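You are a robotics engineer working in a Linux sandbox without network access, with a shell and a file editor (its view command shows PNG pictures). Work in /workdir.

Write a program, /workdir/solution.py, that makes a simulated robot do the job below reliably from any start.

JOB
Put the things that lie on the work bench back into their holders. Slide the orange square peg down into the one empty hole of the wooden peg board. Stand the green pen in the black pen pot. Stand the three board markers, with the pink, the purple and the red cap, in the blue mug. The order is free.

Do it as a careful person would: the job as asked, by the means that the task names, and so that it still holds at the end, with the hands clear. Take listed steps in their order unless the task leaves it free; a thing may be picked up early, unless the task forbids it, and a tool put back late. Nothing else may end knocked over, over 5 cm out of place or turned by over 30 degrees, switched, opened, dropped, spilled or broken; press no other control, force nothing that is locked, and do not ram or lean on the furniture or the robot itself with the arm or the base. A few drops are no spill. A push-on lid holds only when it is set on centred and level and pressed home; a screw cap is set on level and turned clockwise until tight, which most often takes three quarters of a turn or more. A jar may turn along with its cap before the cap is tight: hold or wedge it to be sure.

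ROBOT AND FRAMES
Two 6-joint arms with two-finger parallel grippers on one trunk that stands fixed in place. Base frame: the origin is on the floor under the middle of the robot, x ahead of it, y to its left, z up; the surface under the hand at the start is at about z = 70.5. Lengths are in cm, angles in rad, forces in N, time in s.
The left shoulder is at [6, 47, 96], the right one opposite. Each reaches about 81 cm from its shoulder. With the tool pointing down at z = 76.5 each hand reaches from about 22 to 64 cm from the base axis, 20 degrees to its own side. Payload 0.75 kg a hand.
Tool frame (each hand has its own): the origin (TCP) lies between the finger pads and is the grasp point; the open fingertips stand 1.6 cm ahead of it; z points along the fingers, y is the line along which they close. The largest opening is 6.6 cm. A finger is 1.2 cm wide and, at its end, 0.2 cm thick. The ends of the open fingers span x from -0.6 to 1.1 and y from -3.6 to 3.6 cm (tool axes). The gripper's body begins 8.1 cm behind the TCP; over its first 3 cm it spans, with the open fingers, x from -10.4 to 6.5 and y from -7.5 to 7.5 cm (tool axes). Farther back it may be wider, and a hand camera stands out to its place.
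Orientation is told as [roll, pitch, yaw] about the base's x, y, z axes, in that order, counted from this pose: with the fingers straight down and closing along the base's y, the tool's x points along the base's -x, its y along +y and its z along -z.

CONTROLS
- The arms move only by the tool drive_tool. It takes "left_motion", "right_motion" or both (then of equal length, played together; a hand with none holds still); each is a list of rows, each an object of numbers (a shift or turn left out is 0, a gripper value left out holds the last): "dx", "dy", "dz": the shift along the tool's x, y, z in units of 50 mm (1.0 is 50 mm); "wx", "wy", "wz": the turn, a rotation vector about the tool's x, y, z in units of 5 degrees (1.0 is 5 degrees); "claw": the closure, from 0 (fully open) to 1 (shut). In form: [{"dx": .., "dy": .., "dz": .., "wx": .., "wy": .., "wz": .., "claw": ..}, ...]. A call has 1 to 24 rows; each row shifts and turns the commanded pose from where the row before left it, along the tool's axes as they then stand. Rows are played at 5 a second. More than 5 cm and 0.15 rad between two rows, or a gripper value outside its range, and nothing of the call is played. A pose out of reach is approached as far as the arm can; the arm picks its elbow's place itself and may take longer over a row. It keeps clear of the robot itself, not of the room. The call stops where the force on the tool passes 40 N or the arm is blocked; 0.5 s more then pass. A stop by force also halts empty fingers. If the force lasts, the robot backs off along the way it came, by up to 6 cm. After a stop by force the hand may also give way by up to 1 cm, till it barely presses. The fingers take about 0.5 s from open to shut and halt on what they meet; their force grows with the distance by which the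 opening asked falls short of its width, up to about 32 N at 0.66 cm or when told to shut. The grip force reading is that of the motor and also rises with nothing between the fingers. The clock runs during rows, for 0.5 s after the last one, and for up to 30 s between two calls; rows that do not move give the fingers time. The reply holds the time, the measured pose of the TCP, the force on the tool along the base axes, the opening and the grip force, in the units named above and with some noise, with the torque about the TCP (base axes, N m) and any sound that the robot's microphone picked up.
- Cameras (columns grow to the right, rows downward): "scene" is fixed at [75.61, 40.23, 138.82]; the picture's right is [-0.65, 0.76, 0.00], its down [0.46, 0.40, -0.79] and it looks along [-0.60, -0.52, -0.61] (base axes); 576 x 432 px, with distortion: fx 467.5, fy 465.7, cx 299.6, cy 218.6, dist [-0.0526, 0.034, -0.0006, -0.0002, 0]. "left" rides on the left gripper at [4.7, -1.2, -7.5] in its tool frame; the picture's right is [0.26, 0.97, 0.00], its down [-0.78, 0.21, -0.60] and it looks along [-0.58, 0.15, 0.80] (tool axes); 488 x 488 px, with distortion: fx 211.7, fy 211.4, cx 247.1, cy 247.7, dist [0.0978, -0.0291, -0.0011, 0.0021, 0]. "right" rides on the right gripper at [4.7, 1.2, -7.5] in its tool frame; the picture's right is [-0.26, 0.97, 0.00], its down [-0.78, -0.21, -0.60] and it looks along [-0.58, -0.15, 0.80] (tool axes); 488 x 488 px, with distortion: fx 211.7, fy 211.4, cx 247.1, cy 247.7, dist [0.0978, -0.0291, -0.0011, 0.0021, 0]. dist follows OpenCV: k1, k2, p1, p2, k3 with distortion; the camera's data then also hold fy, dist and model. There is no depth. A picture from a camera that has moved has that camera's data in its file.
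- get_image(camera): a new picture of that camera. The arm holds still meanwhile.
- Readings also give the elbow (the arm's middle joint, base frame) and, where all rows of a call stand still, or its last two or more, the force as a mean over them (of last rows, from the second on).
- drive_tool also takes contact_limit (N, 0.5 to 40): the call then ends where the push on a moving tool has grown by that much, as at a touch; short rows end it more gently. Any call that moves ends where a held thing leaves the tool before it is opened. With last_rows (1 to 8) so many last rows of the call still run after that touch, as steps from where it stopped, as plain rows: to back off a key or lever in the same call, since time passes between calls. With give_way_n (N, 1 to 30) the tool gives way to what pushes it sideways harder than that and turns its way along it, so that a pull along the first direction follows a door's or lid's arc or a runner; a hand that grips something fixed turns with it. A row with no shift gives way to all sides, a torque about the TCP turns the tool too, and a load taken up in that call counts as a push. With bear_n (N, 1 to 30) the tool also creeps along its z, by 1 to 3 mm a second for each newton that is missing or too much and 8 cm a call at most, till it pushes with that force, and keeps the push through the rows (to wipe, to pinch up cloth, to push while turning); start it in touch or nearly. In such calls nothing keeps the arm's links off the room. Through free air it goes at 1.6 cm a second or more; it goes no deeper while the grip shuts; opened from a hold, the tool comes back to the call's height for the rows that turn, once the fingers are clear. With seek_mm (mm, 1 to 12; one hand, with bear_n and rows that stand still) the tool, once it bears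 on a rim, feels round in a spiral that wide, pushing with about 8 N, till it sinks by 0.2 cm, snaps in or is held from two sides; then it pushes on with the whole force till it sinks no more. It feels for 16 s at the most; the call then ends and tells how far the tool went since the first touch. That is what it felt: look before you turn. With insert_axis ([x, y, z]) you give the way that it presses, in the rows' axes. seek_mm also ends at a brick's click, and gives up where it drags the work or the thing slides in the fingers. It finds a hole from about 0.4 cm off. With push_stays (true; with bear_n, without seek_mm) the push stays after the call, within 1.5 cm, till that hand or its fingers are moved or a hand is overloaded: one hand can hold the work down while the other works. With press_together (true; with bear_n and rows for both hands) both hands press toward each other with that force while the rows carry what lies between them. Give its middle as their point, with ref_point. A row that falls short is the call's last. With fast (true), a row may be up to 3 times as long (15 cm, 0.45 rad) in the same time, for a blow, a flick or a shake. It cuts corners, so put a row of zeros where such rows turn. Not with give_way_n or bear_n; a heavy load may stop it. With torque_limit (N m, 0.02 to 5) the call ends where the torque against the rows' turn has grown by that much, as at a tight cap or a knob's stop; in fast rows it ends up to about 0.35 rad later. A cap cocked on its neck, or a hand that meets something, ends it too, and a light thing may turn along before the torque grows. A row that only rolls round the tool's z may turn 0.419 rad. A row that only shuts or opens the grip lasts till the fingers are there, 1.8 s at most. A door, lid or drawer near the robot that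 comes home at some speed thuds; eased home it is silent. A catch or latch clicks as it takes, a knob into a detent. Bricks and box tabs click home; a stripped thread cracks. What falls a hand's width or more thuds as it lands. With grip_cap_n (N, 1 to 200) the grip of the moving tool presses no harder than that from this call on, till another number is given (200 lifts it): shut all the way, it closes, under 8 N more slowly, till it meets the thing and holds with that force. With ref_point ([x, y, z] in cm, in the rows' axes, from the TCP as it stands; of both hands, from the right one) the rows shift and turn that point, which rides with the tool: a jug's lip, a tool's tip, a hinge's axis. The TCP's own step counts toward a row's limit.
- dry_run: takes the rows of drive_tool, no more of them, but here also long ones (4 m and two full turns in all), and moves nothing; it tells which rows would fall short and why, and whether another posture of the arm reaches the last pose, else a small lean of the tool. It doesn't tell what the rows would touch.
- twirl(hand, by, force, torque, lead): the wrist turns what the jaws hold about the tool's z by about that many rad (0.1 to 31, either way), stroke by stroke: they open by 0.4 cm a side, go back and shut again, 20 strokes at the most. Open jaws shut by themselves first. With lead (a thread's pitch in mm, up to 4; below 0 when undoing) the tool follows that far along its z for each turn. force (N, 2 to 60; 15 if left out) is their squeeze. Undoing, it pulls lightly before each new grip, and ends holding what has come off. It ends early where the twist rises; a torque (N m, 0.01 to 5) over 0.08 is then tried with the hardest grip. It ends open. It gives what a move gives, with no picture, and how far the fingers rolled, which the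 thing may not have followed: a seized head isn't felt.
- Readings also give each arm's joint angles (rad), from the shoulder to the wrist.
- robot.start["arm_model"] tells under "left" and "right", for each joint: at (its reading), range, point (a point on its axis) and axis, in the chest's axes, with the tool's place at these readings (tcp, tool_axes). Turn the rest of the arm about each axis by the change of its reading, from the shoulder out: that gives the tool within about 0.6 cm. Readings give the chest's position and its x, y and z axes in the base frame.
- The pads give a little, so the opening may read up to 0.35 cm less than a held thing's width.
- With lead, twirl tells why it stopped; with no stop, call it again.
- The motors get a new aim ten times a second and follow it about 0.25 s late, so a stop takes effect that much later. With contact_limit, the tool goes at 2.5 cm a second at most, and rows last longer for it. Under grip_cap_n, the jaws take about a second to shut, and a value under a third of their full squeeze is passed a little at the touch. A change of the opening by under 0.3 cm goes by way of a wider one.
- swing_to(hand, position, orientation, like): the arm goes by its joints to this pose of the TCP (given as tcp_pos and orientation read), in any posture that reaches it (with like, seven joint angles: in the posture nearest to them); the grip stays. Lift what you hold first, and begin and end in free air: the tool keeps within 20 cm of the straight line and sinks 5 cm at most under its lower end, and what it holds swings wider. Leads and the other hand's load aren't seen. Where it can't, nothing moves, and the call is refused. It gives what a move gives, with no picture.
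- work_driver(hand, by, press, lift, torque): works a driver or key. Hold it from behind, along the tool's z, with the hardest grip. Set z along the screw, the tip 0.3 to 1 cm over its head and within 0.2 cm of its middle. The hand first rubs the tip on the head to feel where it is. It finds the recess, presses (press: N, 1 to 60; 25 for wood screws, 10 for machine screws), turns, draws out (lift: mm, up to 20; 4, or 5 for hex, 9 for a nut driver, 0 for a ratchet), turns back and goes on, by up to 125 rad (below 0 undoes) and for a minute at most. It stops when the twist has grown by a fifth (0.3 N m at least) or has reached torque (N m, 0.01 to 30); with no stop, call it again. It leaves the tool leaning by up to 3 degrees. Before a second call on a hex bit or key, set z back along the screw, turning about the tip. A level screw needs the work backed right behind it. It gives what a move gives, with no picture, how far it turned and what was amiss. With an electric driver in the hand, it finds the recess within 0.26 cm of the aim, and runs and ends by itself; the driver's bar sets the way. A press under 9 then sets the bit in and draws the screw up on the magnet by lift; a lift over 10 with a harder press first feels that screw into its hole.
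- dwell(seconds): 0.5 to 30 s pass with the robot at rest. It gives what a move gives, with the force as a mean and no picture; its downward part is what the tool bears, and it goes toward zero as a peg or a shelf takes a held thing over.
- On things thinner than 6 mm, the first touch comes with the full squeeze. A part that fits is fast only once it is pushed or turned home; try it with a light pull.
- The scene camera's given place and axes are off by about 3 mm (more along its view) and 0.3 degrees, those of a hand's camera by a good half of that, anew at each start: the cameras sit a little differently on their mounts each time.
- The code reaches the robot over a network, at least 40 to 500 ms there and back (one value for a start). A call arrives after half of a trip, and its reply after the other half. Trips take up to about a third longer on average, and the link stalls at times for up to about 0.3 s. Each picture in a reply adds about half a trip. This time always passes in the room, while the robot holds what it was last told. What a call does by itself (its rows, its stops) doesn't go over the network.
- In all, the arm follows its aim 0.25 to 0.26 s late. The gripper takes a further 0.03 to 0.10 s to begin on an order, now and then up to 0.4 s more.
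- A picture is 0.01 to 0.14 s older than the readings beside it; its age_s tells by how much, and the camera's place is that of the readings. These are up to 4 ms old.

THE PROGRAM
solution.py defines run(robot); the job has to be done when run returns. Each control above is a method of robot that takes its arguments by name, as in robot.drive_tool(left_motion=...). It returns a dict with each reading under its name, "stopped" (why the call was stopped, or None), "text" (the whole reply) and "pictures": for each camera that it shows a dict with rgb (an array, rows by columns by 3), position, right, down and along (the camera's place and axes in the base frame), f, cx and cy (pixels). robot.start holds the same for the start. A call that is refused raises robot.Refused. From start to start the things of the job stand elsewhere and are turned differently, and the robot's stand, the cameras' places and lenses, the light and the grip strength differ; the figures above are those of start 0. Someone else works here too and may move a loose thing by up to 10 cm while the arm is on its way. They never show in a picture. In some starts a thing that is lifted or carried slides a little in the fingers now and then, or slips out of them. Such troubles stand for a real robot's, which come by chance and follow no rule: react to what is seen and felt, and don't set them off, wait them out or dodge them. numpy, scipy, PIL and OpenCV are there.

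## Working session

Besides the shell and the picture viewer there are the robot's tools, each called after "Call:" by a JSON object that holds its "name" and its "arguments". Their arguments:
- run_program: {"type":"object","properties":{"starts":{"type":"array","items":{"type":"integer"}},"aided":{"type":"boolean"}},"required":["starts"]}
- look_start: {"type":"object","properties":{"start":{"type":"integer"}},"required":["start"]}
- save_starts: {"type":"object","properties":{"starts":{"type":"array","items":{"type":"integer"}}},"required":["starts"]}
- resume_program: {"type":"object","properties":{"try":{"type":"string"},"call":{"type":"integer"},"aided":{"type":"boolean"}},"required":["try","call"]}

Start 0 reads:
t: 0.0
left_tcp_pos: [34.17, 9.37, 98.86]
left_orientation: [0.01, 0.006, -0.002]
left_contact_force: [-0.1, 0.4, 0.8]
left_ft_torque: [0.03, 0.0, 0.03]
left_grip_width: 6.61
left_gripper_force: 0.0
left_joint angles: [0.929, 0.405, 0.0, 1.246, 0.0, 1.503, 0.927]
left_elbow: [16.41, 33.21, 121.37]
right_tcp_pos: [33.25, -12.13, 102.08]
right_orientation: [-0.009, 0.007, 0.0]
right_contact_force: [0.0, -0.1, -0.7]
right_ft_torque: [-0.01, -0.05, -0.02]
right_grip_width: 6.63
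right_gripper_force: 0.1
right_joint angles: [0.908, 0.298, 0.0, 1.302, 0.0, 1.553, 0.906]
right_elbow: [15.05, -35.74, 123.1]
chest position: [0.01, 0.02, 96.0]
chest axes: [[1.0, -0.0002, 0.0], [0.0002, 1.0, 0.0], [0.0, 0.0, 1.0]]
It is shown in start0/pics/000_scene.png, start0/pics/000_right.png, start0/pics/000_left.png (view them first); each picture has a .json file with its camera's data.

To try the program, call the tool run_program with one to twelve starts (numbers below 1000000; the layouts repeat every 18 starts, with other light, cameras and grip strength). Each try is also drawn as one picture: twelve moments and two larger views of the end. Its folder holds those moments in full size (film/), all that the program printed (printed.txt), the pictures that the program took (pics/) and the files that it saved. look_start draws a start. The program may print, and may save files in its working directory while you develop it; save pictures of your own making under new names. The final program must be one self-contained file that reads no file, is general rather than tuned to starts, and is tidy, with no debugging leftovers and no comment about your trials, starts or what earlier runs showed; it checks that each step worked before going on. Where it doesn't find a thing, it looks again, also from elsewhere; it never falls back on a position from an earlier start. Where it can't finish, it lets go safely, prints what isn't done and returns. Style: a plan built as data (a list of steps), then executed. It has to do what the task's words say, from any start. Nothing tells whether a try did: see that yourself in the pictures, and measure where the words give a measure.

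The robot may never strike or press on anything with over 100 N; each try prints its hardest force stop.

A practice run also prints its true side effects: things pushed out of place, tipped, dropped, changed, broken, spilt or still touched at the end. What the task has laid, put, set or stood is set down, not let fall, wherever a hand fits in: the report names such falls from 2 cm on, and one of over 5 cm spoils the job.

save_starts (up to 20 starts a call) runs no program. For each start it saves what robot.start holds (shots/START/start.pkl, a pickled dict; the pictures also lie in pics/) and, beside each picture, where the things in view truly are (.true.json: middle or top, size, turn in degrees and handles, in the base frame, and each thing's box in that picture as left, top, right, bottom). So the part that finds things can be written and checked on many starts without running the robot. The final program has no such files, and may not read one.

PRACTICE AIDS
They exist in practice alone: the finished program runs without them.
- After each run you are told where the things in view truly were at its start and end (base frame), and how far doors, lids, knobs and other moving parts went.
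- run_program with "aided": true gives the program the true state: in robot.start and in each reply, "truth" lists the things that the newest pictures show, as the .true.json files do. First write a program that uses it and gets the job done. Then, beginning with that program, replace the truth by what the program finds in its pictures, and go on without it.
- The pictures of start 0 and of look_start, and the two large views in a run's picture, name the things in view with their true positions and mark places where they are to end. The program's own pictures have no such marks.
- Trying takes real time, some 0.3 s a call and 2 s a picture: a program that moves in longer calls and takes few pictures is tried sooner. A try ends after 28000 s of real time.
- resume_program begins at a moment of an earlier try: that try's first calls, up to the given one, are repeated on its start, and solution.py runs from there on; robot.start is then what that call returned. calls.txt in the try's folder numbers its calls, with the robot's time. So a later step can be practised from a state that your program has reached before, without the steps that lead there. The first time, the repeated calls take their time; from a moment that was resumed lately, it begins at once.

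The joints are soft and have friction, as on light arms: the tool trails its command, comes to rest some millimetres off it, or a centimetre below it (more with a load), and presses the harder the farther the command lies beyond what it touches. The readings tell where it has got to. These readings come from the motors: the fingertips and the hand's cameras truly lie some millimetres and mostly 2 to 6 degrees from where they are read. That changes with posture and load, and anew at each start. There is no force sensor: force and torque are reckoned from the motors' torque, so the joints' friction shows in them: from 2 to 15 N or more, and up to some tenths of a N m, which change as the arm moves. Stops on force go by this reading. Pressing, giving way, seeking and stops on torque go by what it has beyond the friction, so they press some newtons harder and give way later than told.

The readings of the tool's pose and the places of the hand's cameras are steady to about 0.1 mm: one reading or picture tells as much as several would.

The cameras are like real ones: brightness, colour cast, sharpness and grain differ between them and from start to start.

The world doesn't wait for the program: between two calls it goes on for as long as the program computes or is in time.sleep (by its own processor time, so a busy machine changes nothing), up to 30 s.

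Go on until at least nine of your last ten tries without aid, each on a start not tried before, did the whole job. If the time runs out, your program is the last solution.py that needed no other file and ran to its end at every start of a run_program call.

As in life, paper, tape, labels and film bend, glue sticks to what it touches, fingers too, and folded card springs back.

```bash
cd /workdir; ls -laR . | head -50; cat start0/pics/*.json; nproc; python3 -V; python3 -c "import numpy, scipy, cv2, PIL; print(numpy.__version__, scipy.__version__, cv2.__version__, PIL.__version__)"; pip list 2>/dev/null
```

```text
.:
total 16
drwxr-xr-x  4 agent agent 4096 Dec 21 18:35 .
drwxr-xr-x 22 root  root  4096 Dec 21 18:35 ..
drwxr-xr-x  2 agent agent 4096 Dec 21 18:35 pics
drwxr-xr-x  3 agent agent 4096 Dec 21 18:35 start0

./pics:
total 8
drwxr-xr-x 2 agent agent 4096 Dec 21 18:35 .
drwxr-xr-x 4 agent agent 4096 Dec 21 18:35 ..

./start0:
total 12
drwxr-xr-x 3 agent agent 4096 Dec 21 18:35 .
drwxr-xr-x 4 agent agent 4096 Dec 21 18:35 ..
drwxr-xr-x 2 agent agent 4096 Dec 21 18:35 pics

./start0/pics:
total 1020
drwxr-xr-x 2 agent agent   4096 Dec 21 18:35 .
drwxr-xr-x 3 agent agent   4096 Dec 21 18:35 ..
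-rw-r--r-- 1 agent agent    270 Jan  1  1970 000_left.json
-rw-r--r-- 1 agent agent 328865 Jan  1  1970 000_left.png
-rw-r--r-- 1 agent agent    277 Jan  1  1970 000_right.json
-rw-r--r-- 1 agent agent 287862 Jan  1  1970 000_right.png
-rw-r--r-- 1 agent agent    272 Jan  1  1970 000_scene.json
-rw-r--r-- 1 agent agent 401164 Jan  1  1970 000_scene.png
{"position": [29.59, 8.1, 106.42], "right": [-0.2541, 0.9671, 0.0115], "down": [0.78, 0.1978, 0.5938], "along": [0.572, 0.1598, -0.8046], "f": 211.7, "cx": 247.1, "cy": 247.7, "fy": 211.4, "dist": [0.0978, -0.0291, -0.0011, 0.0021, 0], "model": "radial", "age_s": 0.114}{"position": [28.67, -10.87, 109.61], "right": [0.2566, 0.9665, -0.0101], "down": [0.7803, -0.201, 0.5923], "along": [0.5704, -0.1599, -0.8057], "f": 211.7, "cx": 247.1, "cy": 247.7, "fy": 211.4, "dist": [0.0978, -0.0291, -0.0011, 0.0021, 0], "model": "radial", "age_s": 0.116}{"position": [75.61, 40.23, 138.82], "right": [-0.654, 0.7565, 0.0], "down": [0.463, 0.4002, -0.7909], "along": [-0.5983, -0.5172, -0.612], "f": 467.5, "cx": 299.6, "cy": 218.6, "fy": 465.7, "dist": [-0.0526, 0.034, -0.0006, -0.0002, 0], "model": "radial", "age_s": 0.129}2
Python 3.13.15
2.3.5 1.16.1 4.12.0 12.3.0
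```

View /workdir/start0/pics/000_scene.png

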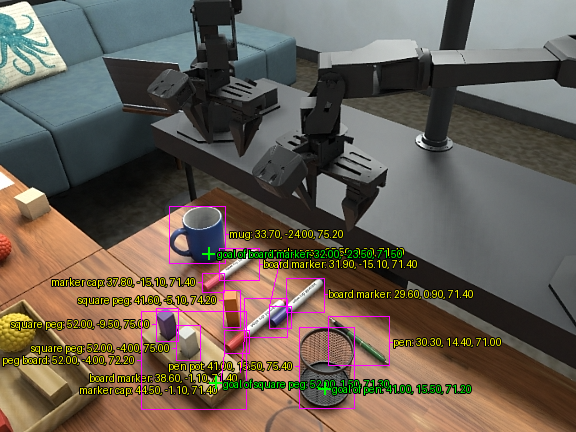

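View /workdir/start0/pics/000_right.png

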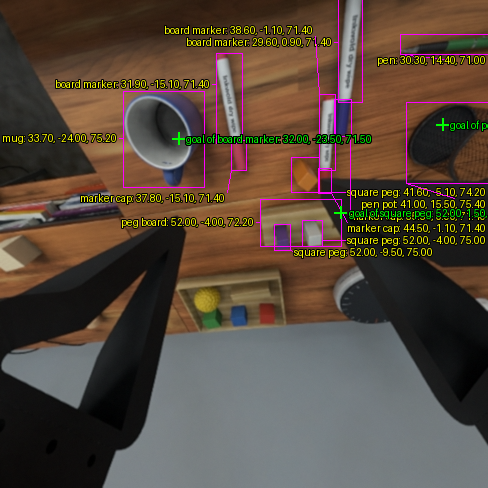

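View /workdir/start0/pics/000_left.png

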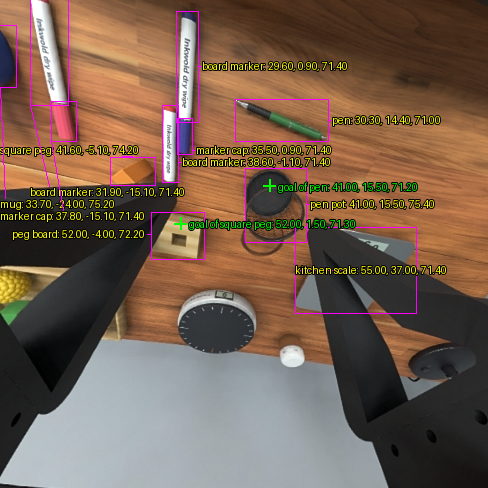

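Call:
{"name": "save_starts", "arguments": {"starts": [0,1,2,3,4,5,6,7,8,9,10,11,12,13,14,15,16,17]}}

```text
shots/0: start.pkl, pics/000_scene.true.json, pics/000_right.true.json, pics/000_left.true.json
shots/1: start.pkl, pics/000_scene.true.json, pics/000_right.true.json, pics/000_left.true.json
shots/2: start.pkl, pics/000_scene.true.json, pics/000_right.true.json, pics/000_left.true.json
shots/3: start.pkl, pics/000_scene.true.json, pics/000_right.true.json, pics/000_left.true.json
shots/4: start.pkl, pics/000_scene.true.json, pics/000_right.true.json, pics/000_left.true.json
shots/5: start.pkl, pics/000_scene.true.json, pics/000_right.true.json, pics/000_left.true.json
shots/6: start.pkl, pics/000_scene.true.json, pics/000_right.true.json, pics/000_left.true.json
shots/7: start.pkl, pics/000_scene.true.json, pics/000_right.true.json, pics/000_left.true.json
shots/8: start.pkl, pics/000_scene.true.json, pics/000_right.true.json, pics/000_left.true.json
shots/9: start.pkl, pics/000_scene.true.json, pics/000_right.true.json, pics/000_left.true.json
shots/10: start.pkl, pics/000_scene.true.json, pics/000_right.true.json, pics/000_left.true.json
shots/11: start.pkl, pics/000_scene.true.json, pics/000_right.true.json, pics/000_left.true.json
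shots/12: start.pkl, pics/000_scene.true.json, pics/000_right.true.json, pics/000_left.true.json
shots/13: start.pkl, pics/000_scene.true.json, pics/000_right.true.json, pics/000_left.true.json
shots/14: start.pkl, pics/000_scene.true.json, pics/000_right.true.json, pics/000_left.true.json
shots/15: start.pkl, pics/000_scene.true.json, pics/000_right.true.json, pics/000_left.true.json
shots/16: start.pkl, pics/000_scene.true.json, pics/000_right.true.json, pics/000_left.true.json
shots/17: start.pkl, pics/000_scene.true.json, pics/000_right.true.json, pics/000_left.true.json
```

```bash
cd /workdir; ls -R shots/0; cat shots/0/pics/000_scene.true.json; echo; python3 -c "
import pickle
s=pickle.load(open('shots/0/start.pkl','rb'))
for k,v in s.items():
    if k=='pictures':
        for c,p in v.items(): print(c,{a:(b.shape if hasattr(b,'shape') else b) for a,b in p.items()})
    else: print(k,repr(v))
"
```

```text
shots/0:
pics
start.pkl

shots/0/pics:
000_left.json
000_left.png
000_left.true.json
000_right.json
000_right.png
000_right.true.json
000_scene.json
000_scene.png
000_scene.true.json
{"time_s": 0.0, "things": [{"name": "square peg", "centre": [41.6, -5.1, 74.2], "size": [2.2, 2.2, 7.5], "yaw": -45.0, "tilt": 0, "foot_top_z": [70.5, 78.0], "box": [223, 290, 240, 327]}, {"name": "left peg hole", "top": [52.0, 1.5, 71.3], "size": [2.5, 2.5], "yaw": -90.0}, {"name": "pen", "centre": [30.3, 14.4, 71.0], "size": [14.2, 1.2, 1.0], "yaw": -96.0, "tilt": 0, "foot_top_z": [70.5, 71.5], "box": [328, 316, 389, 365]}, {"name": "pen pot", "centre": [41.0, 15.5, 75.4], "size": [8.0, 8.0, 9.8], "yaw": -115.0, "tilt": 0, "foot_top_z": [70.5, 80.3], "box": [299, 327, 354, 408]}, {"name": "board marker", "centre": [31.9, -15.1, 71.4], "size": [1.7, 1.7, 12.5], "yaw": -90.0, "tilt":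 90, "foot_top_z": [70.5, 72.2], "box": [219, 248, 259, 280]}, {"name": "mug", "centre": [33.7, -24.0, 75.2], "size": [11.6, 7.8, 9.5], "yaw": -15.0, "tilt": 0, "foot_top_z": [70.5, 80.0], "handles": [[38.9, -25.4, 76.0]], "box": [169, 206, 225, 263]}, {"name": "board marker", "centre": [29.6, 0.9, 71.4], "size": [1.7, 1.7, 12.5], "yaw": -90.0, "tilt": 90, "foot_top_z": [70.5, 72.2], "box": [286, 278, 324, 312]}, {"name": "board marker", "centre": [38.6, -1.1, 71.4], "size": [1.7, 1.7, 12.5], "yaw": -90.0, "tilt": 90, "foot_top_z": [70.5, 72.2], "box": [244, 298, 287, 337]}, {"name": "marker cap", "centre": [35.5, 0.9, 71.4], "size": [1.8, 1.8, 4.2], "yaw": -90.0, "tilt": 90, "foot_top_z": [70.5, 72.3], "box": [269, 306, 291, 328]}, {"name": "marker cap", "centre": [37.8, -15.1, 71.4], "size": [1.8, 1.8, 4.2], "yaw": -90.0, "tilt": 90, "foot_top_z": [70.5, 72.3], "box": [202, 273, 224, 292]}, {"name": "marker cap", "centre": [44.5, -1.1, 71.4], "size": [1.8, 1.8, 4.2], "yaw": -90.0, "tilt": 90, "foot_top_z": [70.5, 72.3], "box": [224, 330, 249, 353]}, {"name": "square peg", "centre": [52.0, -9.5, 75.0], "size": [2.2, 2.2, 7.5], "yaw": -90.0, "tilt": 0, "foot_top_z": [71.3, 78.8], "box": [156, 308, 178, 341]}, {"name": "square peg", "centre": [52.0, -4.0, 75.0], "size": [2.2, 2.2, 7.5], "yaw": -90.0, "tilt": 0, "foot_top_z": [71.3, 78.8], "box": [176, 325, 200, 360]}, {"name": "peg board", "centre": [52.0, -4.0, 72.2], "size": [18.0, 7.0, 3.4], "yaw": -90.0, "tilt": 0, "foot_top_z": [70.5, 73.9], "box": [141, 311, 246, 409]}, {"name": "kitchen scale", "centre": [55.0, 37.0, 71.4], "size": [17.0, 22.0, 1.8], "yaw": -90.0, "tilt": 0, "foot_top_z": [70.5, 72.3]}]}
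stopped None
text 't: 0.0\nleft_tcp_pos: [34.17, 9.37, 98.86]\nleft_orientation: [0.01, 0.006, -0.002]\nleft_contact_force: [-0.1, 0.4, 0.8]\nleft_ft_torque: [0.03, 0.0, 0.03]\nleft_grip_width: 6.61\nleft_gripper_force: 0.0\nleft_joint angles: [0.929, 0.405, 0.0, 1.246, 0.0, 1.503, 0.927]\nleft_elbow: [16.41, 33.21, 121.37]\nright_tcp_pos: [33.25, -12.13, 102.08]\nright_orientation: [-0.009, 0.007, 0.0]\nright_contact_force: [0.0, -0.1, -0.7]\nright_ft_torque: [-0.01, -0.05, -0.02]\nright_grip_width: 6.63\nright_gripper_force: 0.1\nright_joint angles: [0.908, 0.298, 0.0, 1.302, 0.0, 1.553, 0.906]\nright_elbow: [15.05, -35.74, 123.1]\nchest position: [0.01, 0.02, 96.0]\nchest axes: [[1.0, -0.0002, 0.0], [0.0002, 1.0, 0.0], [0.0, 0.0, 1.0]]'
t 0.0
left_tcp_pos [34.17, 9.37, 98.86]
left_orientation [0.01, 0.006, -0.002]
left_contact_force [-0.1, 0.4, 0.8]
left_ft_torque [0.03, 0.0, 0.03]
left_grip_width 6.61
left_gripper_force 0.0
left_joint angles [0.929, 0.405, 0.0, 1.246, 0.0, 1.503, 0.927]
left_elbow [16.41, 33.21, 121.37]
right_tcp_pos [33.25, -12.13, 102.08]
right_orientation [-0.009, 0.007, 0.0]
right_contact_force [0.0, -0.1, -0.7]
right_ft_torque [-0.01, -0.05, -0.02]
right_grip_width 6.63
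right_gripper_force 0.1
right_joint angles [0.908, 0.298, 0.0, 1.302, 0.0, 1.553, 0.906]
right_elbow [15.05, -35.74, 123.1]
chest position [0.01, 0.02, 96.0]
chest axes [[1.0, -0.0002, 0.0], [0.0002, 1.0, 0.0], [0.0, 0.0, 1.0]]
scene {'position': (3,), 'right': (3,), 'down': (3,), 'along': (3,), 'f': 467.5, 'cx': 299.6, 'cy': 218.6, 'fy': 465.7, 'dist': (5,), 'model': 'radial', 'age_s': 0.129, 'rgb': (432, 576, 3)}
right {'position': (3,), 'right': (3,), 'down': (3,), 'along': (3,), 'f': 211.7, 'cx': 247.1, 'cy': 247.7, 'fy': 211.4, 'dist': (5,), 'model': 'radial', 'age_s': 0.116, 'rgb': (488, 488, 3)}
left {'position': (3,), 'right': (3,), 'down': (3,), 'along': (3,), 'f': 211.7, 'cx': 247.1, 'cy': 247.7, 'fy': 211.4, 'dist': (5,), 'model': 'radial', 'age_s': 0.114, 'rgb': (488, 488, 3)}
arm_model {'left': {'at': [0.92852, 0.40544, 0.0, 1.24582, -0.00087, 1.50255, 0.92694], 'range': [[-3.05433, 3.05433], [-1.81514, 1.22173], [0.0, 0.0], [0.03491, 3.10669], [-3.05433, 3.05433], [-1.8326, 2.19911], [-3.05433, 3.05433]], 'point': [[6.0, 47.0, -4.8], [6.0, 47.0, 0.0], [6.0, 47.0, 0.0], [16.36, 33.14, 25.22], [28.3, 17.18, 23.62], [34.27, 9.2, 22.81], [34.21, 9.3, 12.34]], 'axis': [[0.0, 0.0, -1.0], [0.8008, 0.599, 0.0], [0.0, 0.0, 0.0], [0.8008, 0.599, 0.0], [-0.597, 0.7982, 0.0802], [0.8008, 0.5989, 0.0008], [0.0066, -0.0101, 0.9999]], 'slides': [False, False, False, False, False, False, False], 'tcp': [34.15, 9.4, 2.84], 'tool_axes': [[-1.0, 0.0008, 0.0058], [0.0009, 0.9999, 0.0101], [-0.0058, 0.0101, -0.9999]]}, 'right': {'at': [0.9074, 0.29758, 0.0, 1.30219, 0.00087, 1.55317, 0.906], 'range': [[-3.05433, 3.05433], [-1.81514, 1.22173], [0.0, 0.0], [0.03491, 3.10669], [-3.05433, 3.05433], [-1.8326, 2.19911], [-3.05433, 3.05433]], 'point': [[6.0, -47.0, -4.81], [6.0, -47.0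, 0.0], [6.0, -47.0, 0.0], [14.92, -35.58, 26.94], [27.23, -19.83, 26.36], [33.39, -11.96, 26.07], [33.31, -12.04, 15.59]], 'axis': [[0.0, 0.0, 1.0], [-0.7879, 0.6158, 0.0], [0.0, 0.0, 0.0], [-0.7879, 0.6158, 0.0], [0.6155, 0.7876, -0.029], [-0.7879, 0.6158, 0.0008], [-0.0077, -0.0085, -0.9999]], 'slides': [False, False, False, False, False, False, False], 'tcp': [33.24, -12.12, 6.09], 'tool_axes': [[-1.0, -0.0006, 0.0069], [-0.0007, 1.0, -0.0085], [-0.0069, -0.0085, -0.9999]]}}
```

```bash
cd /workdir; mkdir -p dev; cat > dev/lst.py <<'E'
import json,pickle
for i in range(18):
    th={}
    print('--- start',i)
    s=pickle.load(open(f'shots/{i}/start.pkl','rb'))
    print(s['left_tcp_pos'],s['right_tcp_pos'],s['chest position'],s['chest axes'][0], s['scene']['position'], s['scene']['along'], s['scene']['f'], s['left']['f'])
    seen=set()
    for c in ['scene','left','right']:
        for t in json.load(open(f'shots/{i}/pics/000_{c}.true.json'))['things']:
            k=(t['name'],tuple(t.get('centre',t.get('top'))))
            if k in seen: continue
            seen.add(k)
            print('  ',t['name'],t.get('centre',t.get('top')),t['size'],t['yaw'],t.get('tilt'),t.get('foot_top_z'),t.get('handles',''))
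E
python3 dev/lst.py
```

```text
--- start 0Traceback (most recent call last):
  File "/workdir/dev/lst.py", line 6, in <module>
    print(s['left_tcp_pos'],s['right_tcp_pos'],s['chest position'],s['chest axes'][0], s['scene']['position'], s['scene']['along'], s['scene']['f'], s['left']['f'])
                                                                                       ~^^^^^^^^^
KeyError: 'scene'
```

```bash
cd /workdir; python3 -c "
from PIL import Image
for k in range(3):
    W=Image.new('RGB',(576*3,432*2))
    for j in range(6):
        W.paste(Image.open(f'shots/{k*6+j}/pics/000_scene.png'),((j%3)*576,(j//3)*432))
    W.save(f'dev/scene{k}.png')
"
```

```text
(no output)
```

```bash
cd /workdir; sed -i "s/s\['scene'\]/s['pictures']['scene']/g; s/s\['left'\]/s['pictures']['left']/g" dev/lst.py; python3 dev/lst.py
```

```text
--- start 0
[34.17, 9.37, 98.86] [33.25, -12.13, 102.08] [0.01, 0.02, 96.0] [1.0, -0.0002, 0.0] [ 75.61  40.23 138.82] [-0.5983 -0.5172 -0.612 ] 467.5 211.7
   square peg [41.6, -5.1, 74.2] [2.2, 2.2, 7.5] -45.0 0 [70.5, 78.0] 
   left peg hole [52.0, 1.5, 71.3] [2.5, 2.5] -90.0 None None 
   pen [30.3, 14.4, 71.0] [14.2, 1.2, 1.0] -96.0 0 [70.5, 71.5] 
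   pen pot [41.0, 15.5, 75.4] [8.0, 8.0, 9.8] -115.0 0 [70.5, 80.3] 
   board marker [31.9, -15.1, 71.4] [1.7, 1.7, 12.5] -90.0 90 [70.5, 72.2] 
   mug [33.7, -24.0, 75.2] [11.6, 7.8, 9.5] -15.0 0 [70.5, 80.0] [[38.9, -25.4, 76.0]]
   board marker [29.6, 0.9, 71.4] [1.7, 1.7, 12.5] -90.0 90 [70.5, 72.2] 
   board marker [38.6, -1.1, 71.4] [1.7, 1.7, 12.5] -90.0 90 [70.5, 72.2] 
   marker cap [35.5, 0.9, 71.4] [1.8, 1.8, 4.2] -90.0 90 [70.5, 72.3] 
   marker cap [37.8, -15.1, 71.4] [1.8, 1.8, 4.2] -90.0 90 [70.5, 72.3] 
   marker cap [44.5, -1.1, 71.4] [1.8, 1.8, 4.2] -90.0 90 [70.5, 72.3] 
   square peg [52.0, -9.5, 75.0] [2.2, 2.2, 7.5] -90.0 0 [71.3, 78.8] 
   square peg [52.0, -4.0, 75.0] [2.2, 2.2, 7.5] -90.0 0 [71.3, 78.8] 
   peg board [52.0, -4.0, 72.2] [18.0, 7.0, 3.4] -90.0 0 [70.5, 73.9] 
   kitchen scale [55.0, 37.0, 71.4] [17.0, 22.0, 1.8] -90.0 0 [70.5, 72.3] 
--- start 1
[35.95, 21.5, 105.8] [32.97, -12.76, 98.8] [-0.01, 0.01, 96.0] [1.0, -0.0002, 0.0] [ 77.07 -48.8  144.92] [-0.5198  0.4847 -0.7035] 413.9 211.7
   square peg [45.2, 8.5, 74.2] [2.2, 2.2, 7.5] 61.0 0 [70.5, 78.0] 
   left peg hole [52.0, 6.5, 71.3] [2.5, 2.5] -90.0 None None 
   pen [31.8, 16.2, 71.0] [14.2, 1.2, 1.0] 93.0 0 [70.5, 71.5] 
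   pen pot [44.7, 18.0, 75.4] [8.0, 8.0, 9.8] 111.0 0 [70.5, 80.3] 
   board marker [31.9, -10.1, 71.4] [1.7, 1.7, 12.5] -90.0 90 [70.5, 72.2] 
   mug [46.6, -25.8, 75.2] [11.6, 7.8, 9.5] 38.0 0 [70.5, 80.0] [[50.8, -22.5, 76.0]]
   board marker [29.7, 5.9, 71.4] [1.7, 1.7, 12.5] -90.0 90 [70.5, 72.2] 
   board marker [38.7, 3.9, 71.4] [1.7, 1.7, 12.5] -90.0 90 [70.5, 72.2] 
   marker cap [37.8, -10.1, 71.4] [1.8, 1.8, 4.2] -90.0 90 [70.5, 72.3] 
   square peg [52.0, -4.5, 75.0] [2.2, 2.2, 7.5] -90.0 0 [71.3, 78.8] 
   marker cap [35.5, 5.9, 71.4] [1.8, 1.8, 4.2] -90.0 90 [70.5, 72.3] 
   square peg [52.0, 1.0, 75.0] [2.2, 2.2, 7.5] -90.0 0 [71.3, 78.8] 
   marker cap [44.5, 3.9, 71.4] [1.8, 1.8, 4.2] -90.0 90 [70.5, 72.3] 
   peg board [52.0, 1.0, 72.2] [18.0, 7.0, 3.4] -90.0 0 [70.5, 73.9] Traceback (most recent call last):
  File "/workdir/dev/lst.py", line 13, in <module>
    print('  ',t['name'],t.get('centre',t.get('top')),t['size'],t['yaw'],t.get('tilt'),t.get('foot_top_z'),t.get('handles',''))
                                                      ~^^^^^^^^
KeyError: 'size'
```

View /workdir/dev/scene0.png

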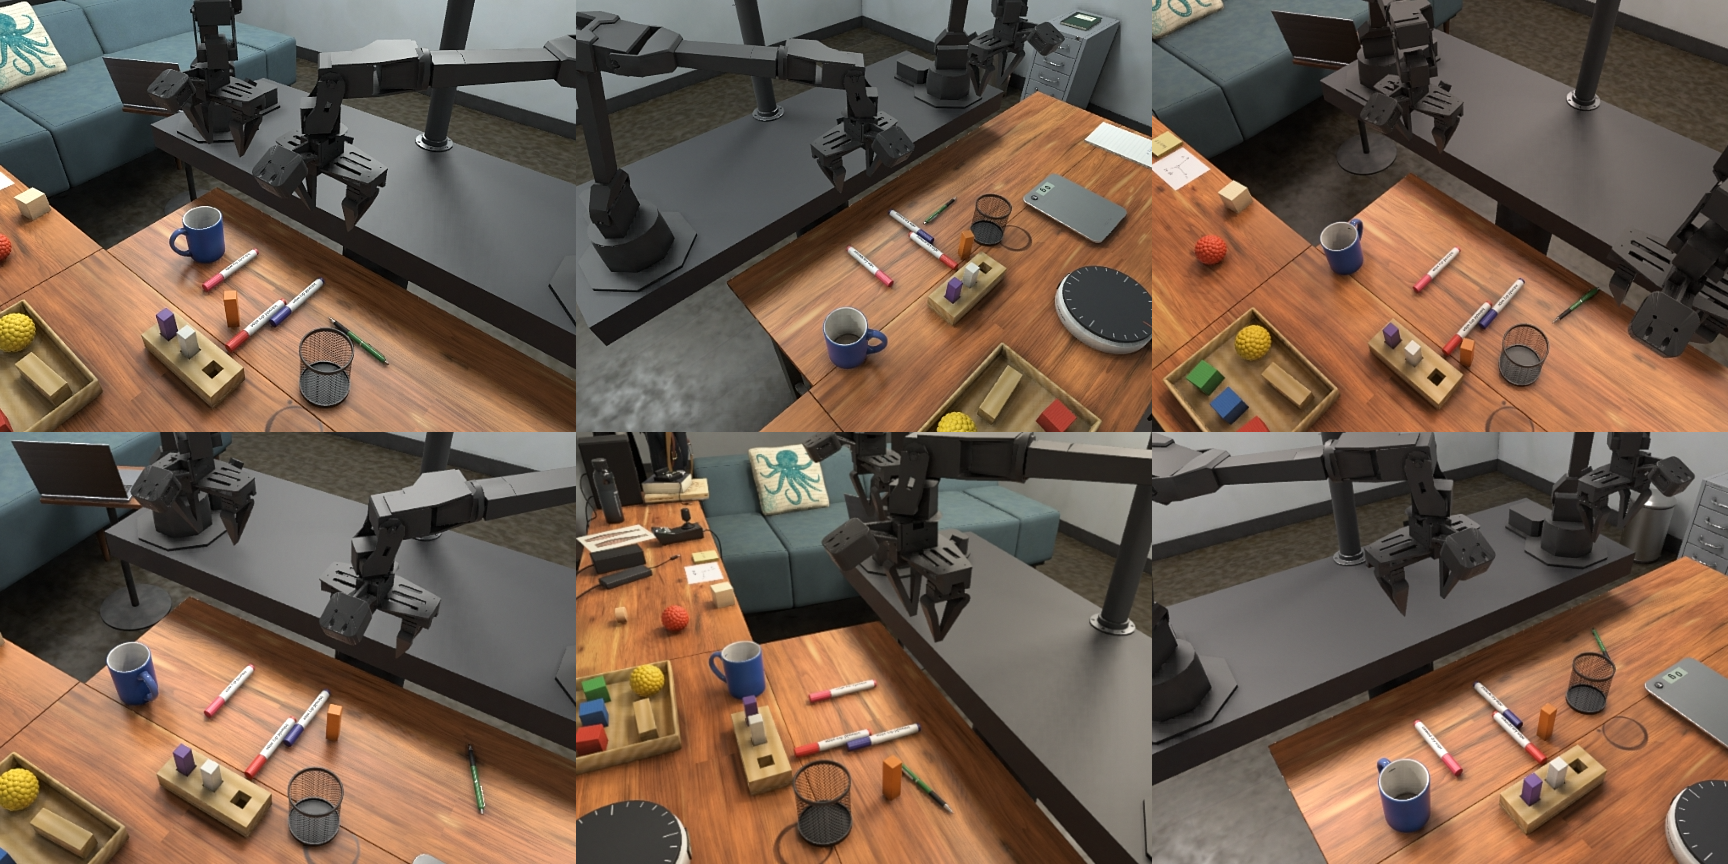

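View /workdir/dev/scene1.png

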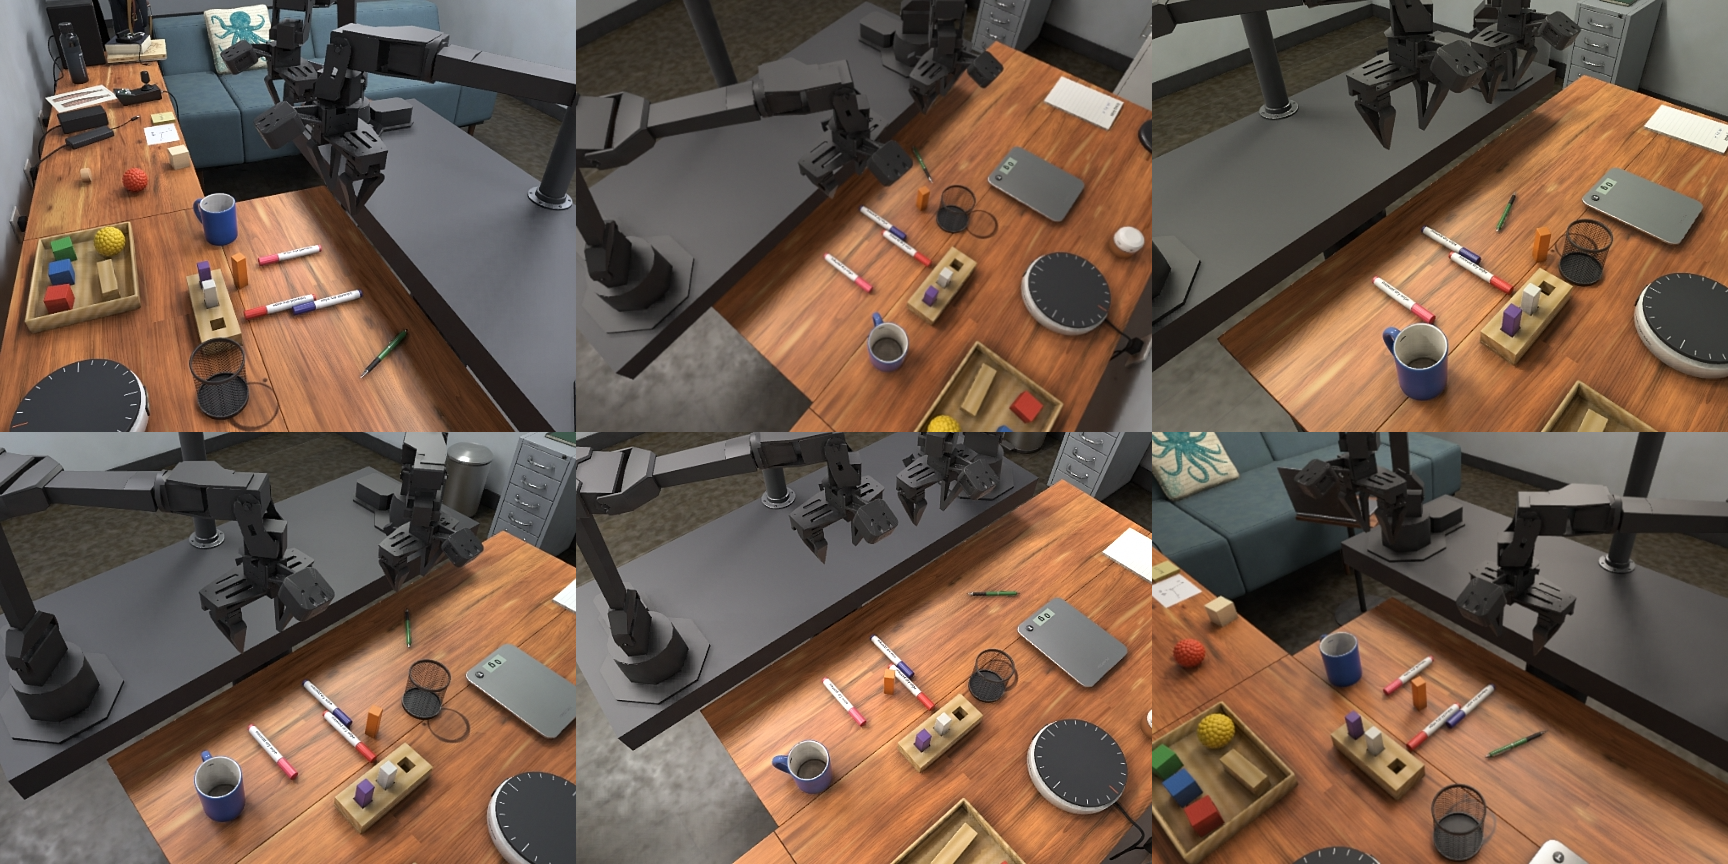

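View /workdir/dev/scene2.png

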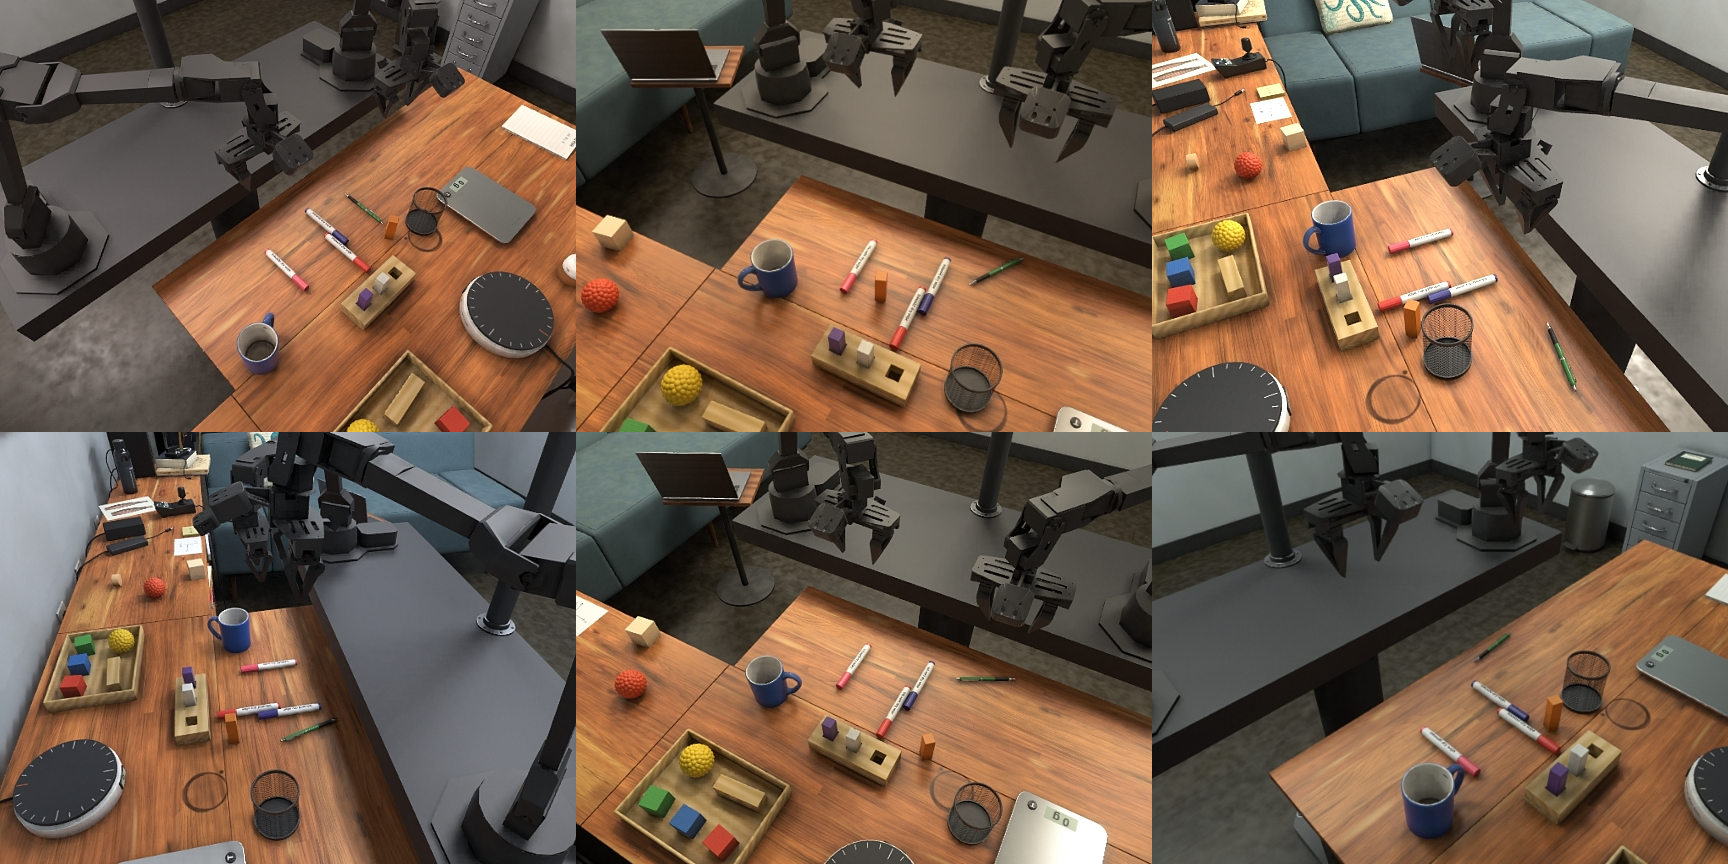

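```bash
cd /workdir; cat > dev/lst.py <<'E'
import json,pickle
for i in range(18):
    s=pickle.load(open(f'shots/{i}/start.pkl','rb'))
    print('--',i,s['left_tcp_pos'],s['right_tcp_pos'],s['chest position'], s['pictures']['scene']['position'], s['pictures']['scene']['f'], s['pictures']['left']['f'])
    seen=set();out=[]
    for c in ['scene','left','right']:
        for t in json.load(open(f'shots/{i}/pics/000_{c}.true.json'))['things']:
            p=t.get('centre',t.get('top'))
            if p is None: continue
            k=(t['name'],tuple(p))
            if k in seen: continue
            seen.add(k)
            if t['name'] in('kitchen scale','marker cap'): continue
            if t['name']=='square peg' and p[2]>74.6: continue
            out.append(f"{t['name'].split()[-1]}{p[:2]}{t.get('yaw')}")
    print('   ',' '.join(sorted(out)))
E
python3 dev/lst.py; python3 - <<'E'
import json,glob
S=set()
for f in glob.glob('/workdir/shots/*/pics/*.true.json'):
    for t in json.load(open(f))['things']:
        S.add((t['name'],str(t.get('size')),str(t.get('foot_top_z'))))
for s in sorted(S): print(s)
E
```

```text
-- 0 [34.17, 9.37, 98.86] [33.25, -12.13, 102.08] [0.01, 0.02, 96.0] [ 75.61  40.23 138.82] 467.5 211.7
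    board[52.0, -4.0]-90.0 hole[52.0, 1.5]-90.0 marker[29.6, 0.9]-90.0 marker[31.9, -15.1]-90.0 marker[38.6, -1.1]-90.0 mug[33.7, -24.0]-15.0 peg[41.6, -5.1]-45.0 pen[30.3, 14.4]-96.0 pot[41.0, 15.5]-115.0
-- 1 [35.95, 21.5, 105.8] [32.97, -12.76, 98.8] [-0.01, 0.01, 96.0] [ 77.07 -48.8  144.92] 413.9 211.7
    board[52.0, 1.0]-90.0 button[46.4, 36.5]None hole[52.0, 6.5]-90.0 marker[29.7, 5.9]-90.0 marker[31.9, -10.1]-90.0 marker[38.7, 3.9]-90.0 mug[46.6, -25.8]38.0 peg[45.2, 8.5]61.0 pen[31.8, 16.2]93.0 pot[44.7, 18.0]111.0
-- 2 [44.22, 40.52, 107.21] [35.02, -5.23, 103.58] [-0.0, -0.01, 95.99] [ 80.04  39.03 157.23] 467.4 211.7
    board[57.0, 11.0]-90.0 button[51.4, 46.5]None hole[57.0, 16.5]-90.0 marker[34.7, 15.9]-90.0 marker[36.9, -0.1]-90.0 marker[43.7, 13.9]-90.0 mug[47.4, -17.8]-165.0 peg[49.9, 17.9]22.0 pen[25.8, 27.9]-13.0 pot[44.2, 26.4]123.0
-- 3 [33.22, 12.08, 98.8] [32.26, -14.69, 106.6] [0.0, 0.01, 96.0] [ 85.66  32.12 150.94] 551.7 211.7
    board[52.0, -4.0]-90.0 button[46.4, 31.5]None hole[52.0, 1.5]-90.0 marker[29.6, 0.9]-90.0 marker[31.9, -15.1]-90.0 marker[38.6, -1.1]-90.0 mug[42.3, -28.7]77.0 peg[31.3, 6.6]106.0 pen[26.4, 31.6]-152.0 pot[47.8, 12.4]-169.0
-- 4 [32.17, 14.81, 103.42] [26.17, -12.45, 107.99] [0.0, -0.0, 96.02] [ 58.15  62.53 133.76] 495.6 211.7
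    board[52.0, -4.0]-90.0 button[46.4, 31.5]None hole[52.0, 1.5]-90.0 marker[29.6, 0.9]-90.0 marker[31.9, -15.1]-90.0 marker[38.6, -1.1]-90.0 mug[52.3, -25.0]-34.0 peg[34.4, 13.0]-73.0 pen[29.2, 13.7]105.0 pot[46.1, 14.7]63.0
-- 5 [34.46, 23.79, 106.69] [33.55, -11.31, 105.29] [0.0, -0.0, 96.0] [ 82.35 -40.64 143.21] 490.3 211.7
    board[52.0, 1.0]-90.0 button[46.4, 36.5]None hole[52.0, 6.5]-90.0 marker[29.6, 5.9]-90.0 marker[31.9, -10.1]-90.0 marker[38.6, 3.9]-90.0 mug[39.4, -21.5]-175.0 peg[41.6, 8.7]97.0 pen[29.7, 37.7]-29.0 pot[39.6, 22.1]143.0
-- 6 [33.81, 10.57, 102.91] [32.54, -13.88, 104.12] [0.01, -0.02, 96.0] [ 56.76  58.65 137.2 ] 461.8 211.7
    board[52.0, -4.0]-90.0 hole[52.0, 1.5]-90.0 marker[29.6, 0.9]-90.0 marker[31.9, -15.1]-90.0 marker[38.6, -1.1]-90.0 mug[46.5, -29.2]-52.0 peg[45.0, -10.5]-70.0 pen[25.7, 15.2]27.0 pot[54.0, 14.0]-144.0
-- 7 [32.04, 15.2, 102.8] [33.01, -12.91, 105.27] [-0.0, 0.0, 95.99] [ 63.05 -41.86 159.16] 404.7 211.7
    board[52.0, -4.0]-90.0 button[46.4, 31.5]None hole[52.0, 1.5]-90.0 marker[29.6, 0.9]-90.0 marker[31.9, -15.1]-90.0 marker[38.6, -1.1]-90.0 mug[50.1, -23.1]149.0 peg[35.1, 11.6]160.0 pen[27.0, 23.1]-32.0 pot[43.6, 13.2]-111.0
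-- 8 [33.1, 12.71, 101.73] [33.41, -11.65, 105.36] [-0.0, -0.0, 95.99] [ 74.02 -51.22 140.14] 482.0 211.7
    board[52.0, -4.0]-90.0 button[46.4, 31.5]None hole[52.0, 1.5]-90.0 marker[29.6, 0.9]-90.0 marker[31.9, -15.1]-90.0 marker[38.6, -1.1]-90.0 mug[44.0, -24.1]-178.0 peg[45.8, 9.8]-36.0 pen[33.2, 17.0]108.0 pot[53.6, 12.1]-80.0
-- 9 [33.56, 11.23, 98.88] [35.32, -22.38, 106.62] [-0.01, -0.01, 95.98] [ 75.46 -48.24 152.84] 491.3 211.7
    board[52.0, -9.0]-90.0 button[46.4, 26.5]None hole[52.0, -3.5]-90.0 marker[29.6, -4.1]-90.0 marker[31.9, -20.1]-90.0 marker[38.6, -6.1]-90.0 mug[34.0, -32.7]170.0 peg[41.5, -1.6]111.0 pen[25.3, 26.9]135.0 pot[43.0, 11.6]-151.0
-- 10 [28.21, 6.76, 106.86] [26.04, -12.77, 108.23] [-0.01, -0.0, 95.98] [ 72.97 -43.88 162.11] 459.4 211.7
    board[52.0, -9.0]-90.0 button[46.4, 26.5]None hole[52.0, -3.5]-90.0 marker[29.6, -4.1]-90.0 marker[31.9, -20.1]-90.0 marker[38.6, -6.1]-90.0 mug[40.9, -36.1]-137.0 peg[36.8, -10.2]-139.0 pen[32.5, 29.0]-128.0 pot[50.3, 7.3]-69.0
-- 11 [34.69, 6.95, 98.79] [35.44, -22.28, 106.47] [0.01, 0.01, 96.02] [ 79.85  34.31 142.92] 455.8 211.7
    board[52.0, -9.0]-90.0 button[46.4, 26.5]None hole[52.0, -3.5]-90.0 marker[29.6, -4.1]-90.0 marker[31.9, -20.1]-90.0 marker[38.6, -6.1]-90.0 mug[41.8, -33.0]-94.0 peg[37.2, -12.4]78.0 pen[32.0, 8.7]158.0 pot[53.5, 12.2]-54.0
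-- 12 [38.16, 22.72, 101.65] [33.67, -10.95, 101.6] [-0.01, 0.02, 95.99] [ 74.52 -39.66 155.91] 402.3 211.7
    board[57.0, 1.0]-90.0 button[51.4, 36.5]None hole[57.0, 6.5]-90.0 marker[34.6, 5.9]-90.0 marker[36.9, -10.1]-90.0 marker[43.6, 3.9]-90.0 mug[48.6, -26.2]119.0 peg[48.4, 15.6]-149.0 pen[38.0, 17.6]179.0 pot[51.6, 24.9]6.0
-- 13 [31.5, 16.3, 108.0] [26.69, -11.4, 107.11] [0.01, 0.0, 96.01] [ 88.62  18.04 151.73] 476.8 211.7
    hole[57.0, 6.5]-90.0 marker[34.7, 5.9]-90.0 marker[36.9, -10.1]-90.0 marker[43.7, 3.9]-90.0 mug[49.9, -24.0]-33.0 peg[42.4, -3.0]17.0 pen[26.5, 15.9]-36.0 pot[53.0, 18.7]151.0
-- 14 [34.42, 8.32, 98.76] [30.7, -17.62, 111.45] [0.0, -0.01, 96.0] [ 64.71  55.48 144.11] 508.7 211.7
    board[57.0, -9.0]-90.0 button[51.4, 26.5]None hole[57.0, -3.5]-90.0 marker[34.6, -4.1]-90.0 marker[36.9, -20.1]-90.0 marker[43.6, -6.1]-90.0 mug[55.8, -25.4]26.0 peg[47.6, 1.1]137.0 pen[26.5, 16.0]-103.0 pot[44.4, 8.8]91.0
-- 15 [31.03, 17.11, 111.51] [33.56, -11.23, 98.85] [-0.01, -0.0, 96.01] [ 41.08  68.05 142.9 ] 420.1 211.7
    board[52.0, 1.0]-90.0 hole[52.0, 6.5]-90.0 marker[29.7, 5.9]-90.0 marker[31.9, -10.1]-90.0 marker[38.7, 3.9]-90.0 mug[41.5, -22.0]-25.0 peg[43.6, 10.8]-2.0 pen[27.1, 11.8]-165.0 pot[37.6, 30.4]-108.0
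-- 16 [36.64, 20.27, 101.58] [33.89, -10.23, 102.58] [0.02, 0.0, 96.02] [ 90.96  24.06 154.31] 439.9 211.7
    board[57.0, 1.0]-90.0 button[51.4, 36.5]None hole[57.0, 6.5]-90.0 marker[34.7, 5.9]-90.0 marker[36.9, -10.1]-90.0 marker[43.7, 3.9]-90.0 mug[52.6, -21.2]114.0 peg[50.6, 14.2]130.0 pen[26.6, 18.9]118.0 pot[59.4, 27.1]100.0
-- 17 [34.34, 23.94, 105.51] [27.73, -8.49, 105.66] [0.01, 0.01, 96.0] [ 85.55 -45.21 141.97] 503.2 211.7
    button[56.4, 41.5]None hole[62.0, 11.5]-90.0 marker[39.7, 10.9]-90.0 marker[41.9, -5.1]-90.0 marker[48.7, 8.9]-90.0 mug[50.4, -14.8]91.0 peg[51.7, 13.2]157.0 pen[27.6, 23.0]-85.0 pot[51.4, 23.5]-119.0
('board marker', '[1.7, 1.7, 12.5]', '[70.5, 72.2]')
('kitchen scale', '[17.0, 22.0, 1.8]', '[70.5, 72.3]')
('kitchen scale tare button', 'None', 'None')
('left peg hole', '[2.5, 2.5]', 'None')
('marker cap', '[1.8, 1.8, 4.2]', '[70.5, 72.3]')
('mug', '[11.6, 7.8, 9.5]', '[70.5, 80.0]')
('peg board', '[18.0, 7.0, 3.4]', '[70.5, 73.9]')
('pen', '[14.2, 1.2, 1.0]', '[70.5, 71.5]')
('pen pot', '[8.0, 8.0, 9.8]', '[70.5, 80.3]')
('square peg', '[2.2, 2.2, 7.5]', '[70.5, 78.0]')
('square peg', '[2.2, 2.2, 7.5]', '[71.3, 78.8]')
```

```bash
cd /workdir; python3 -c "
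from PIL import Image
W=Image.new('RGB',(488*4,488*2))
for j,i in enumerate([1,3,7,17]):
    W.paste(Image.open(f'shots/{i}/pics/000_left.png'),(j*488,0))
    W.paste(Image.open(f'shots/{i}/pics/000_right.png'),(j*488,488))
W.save(f'dev/hands.png')
"
```

```text
(no output)
```

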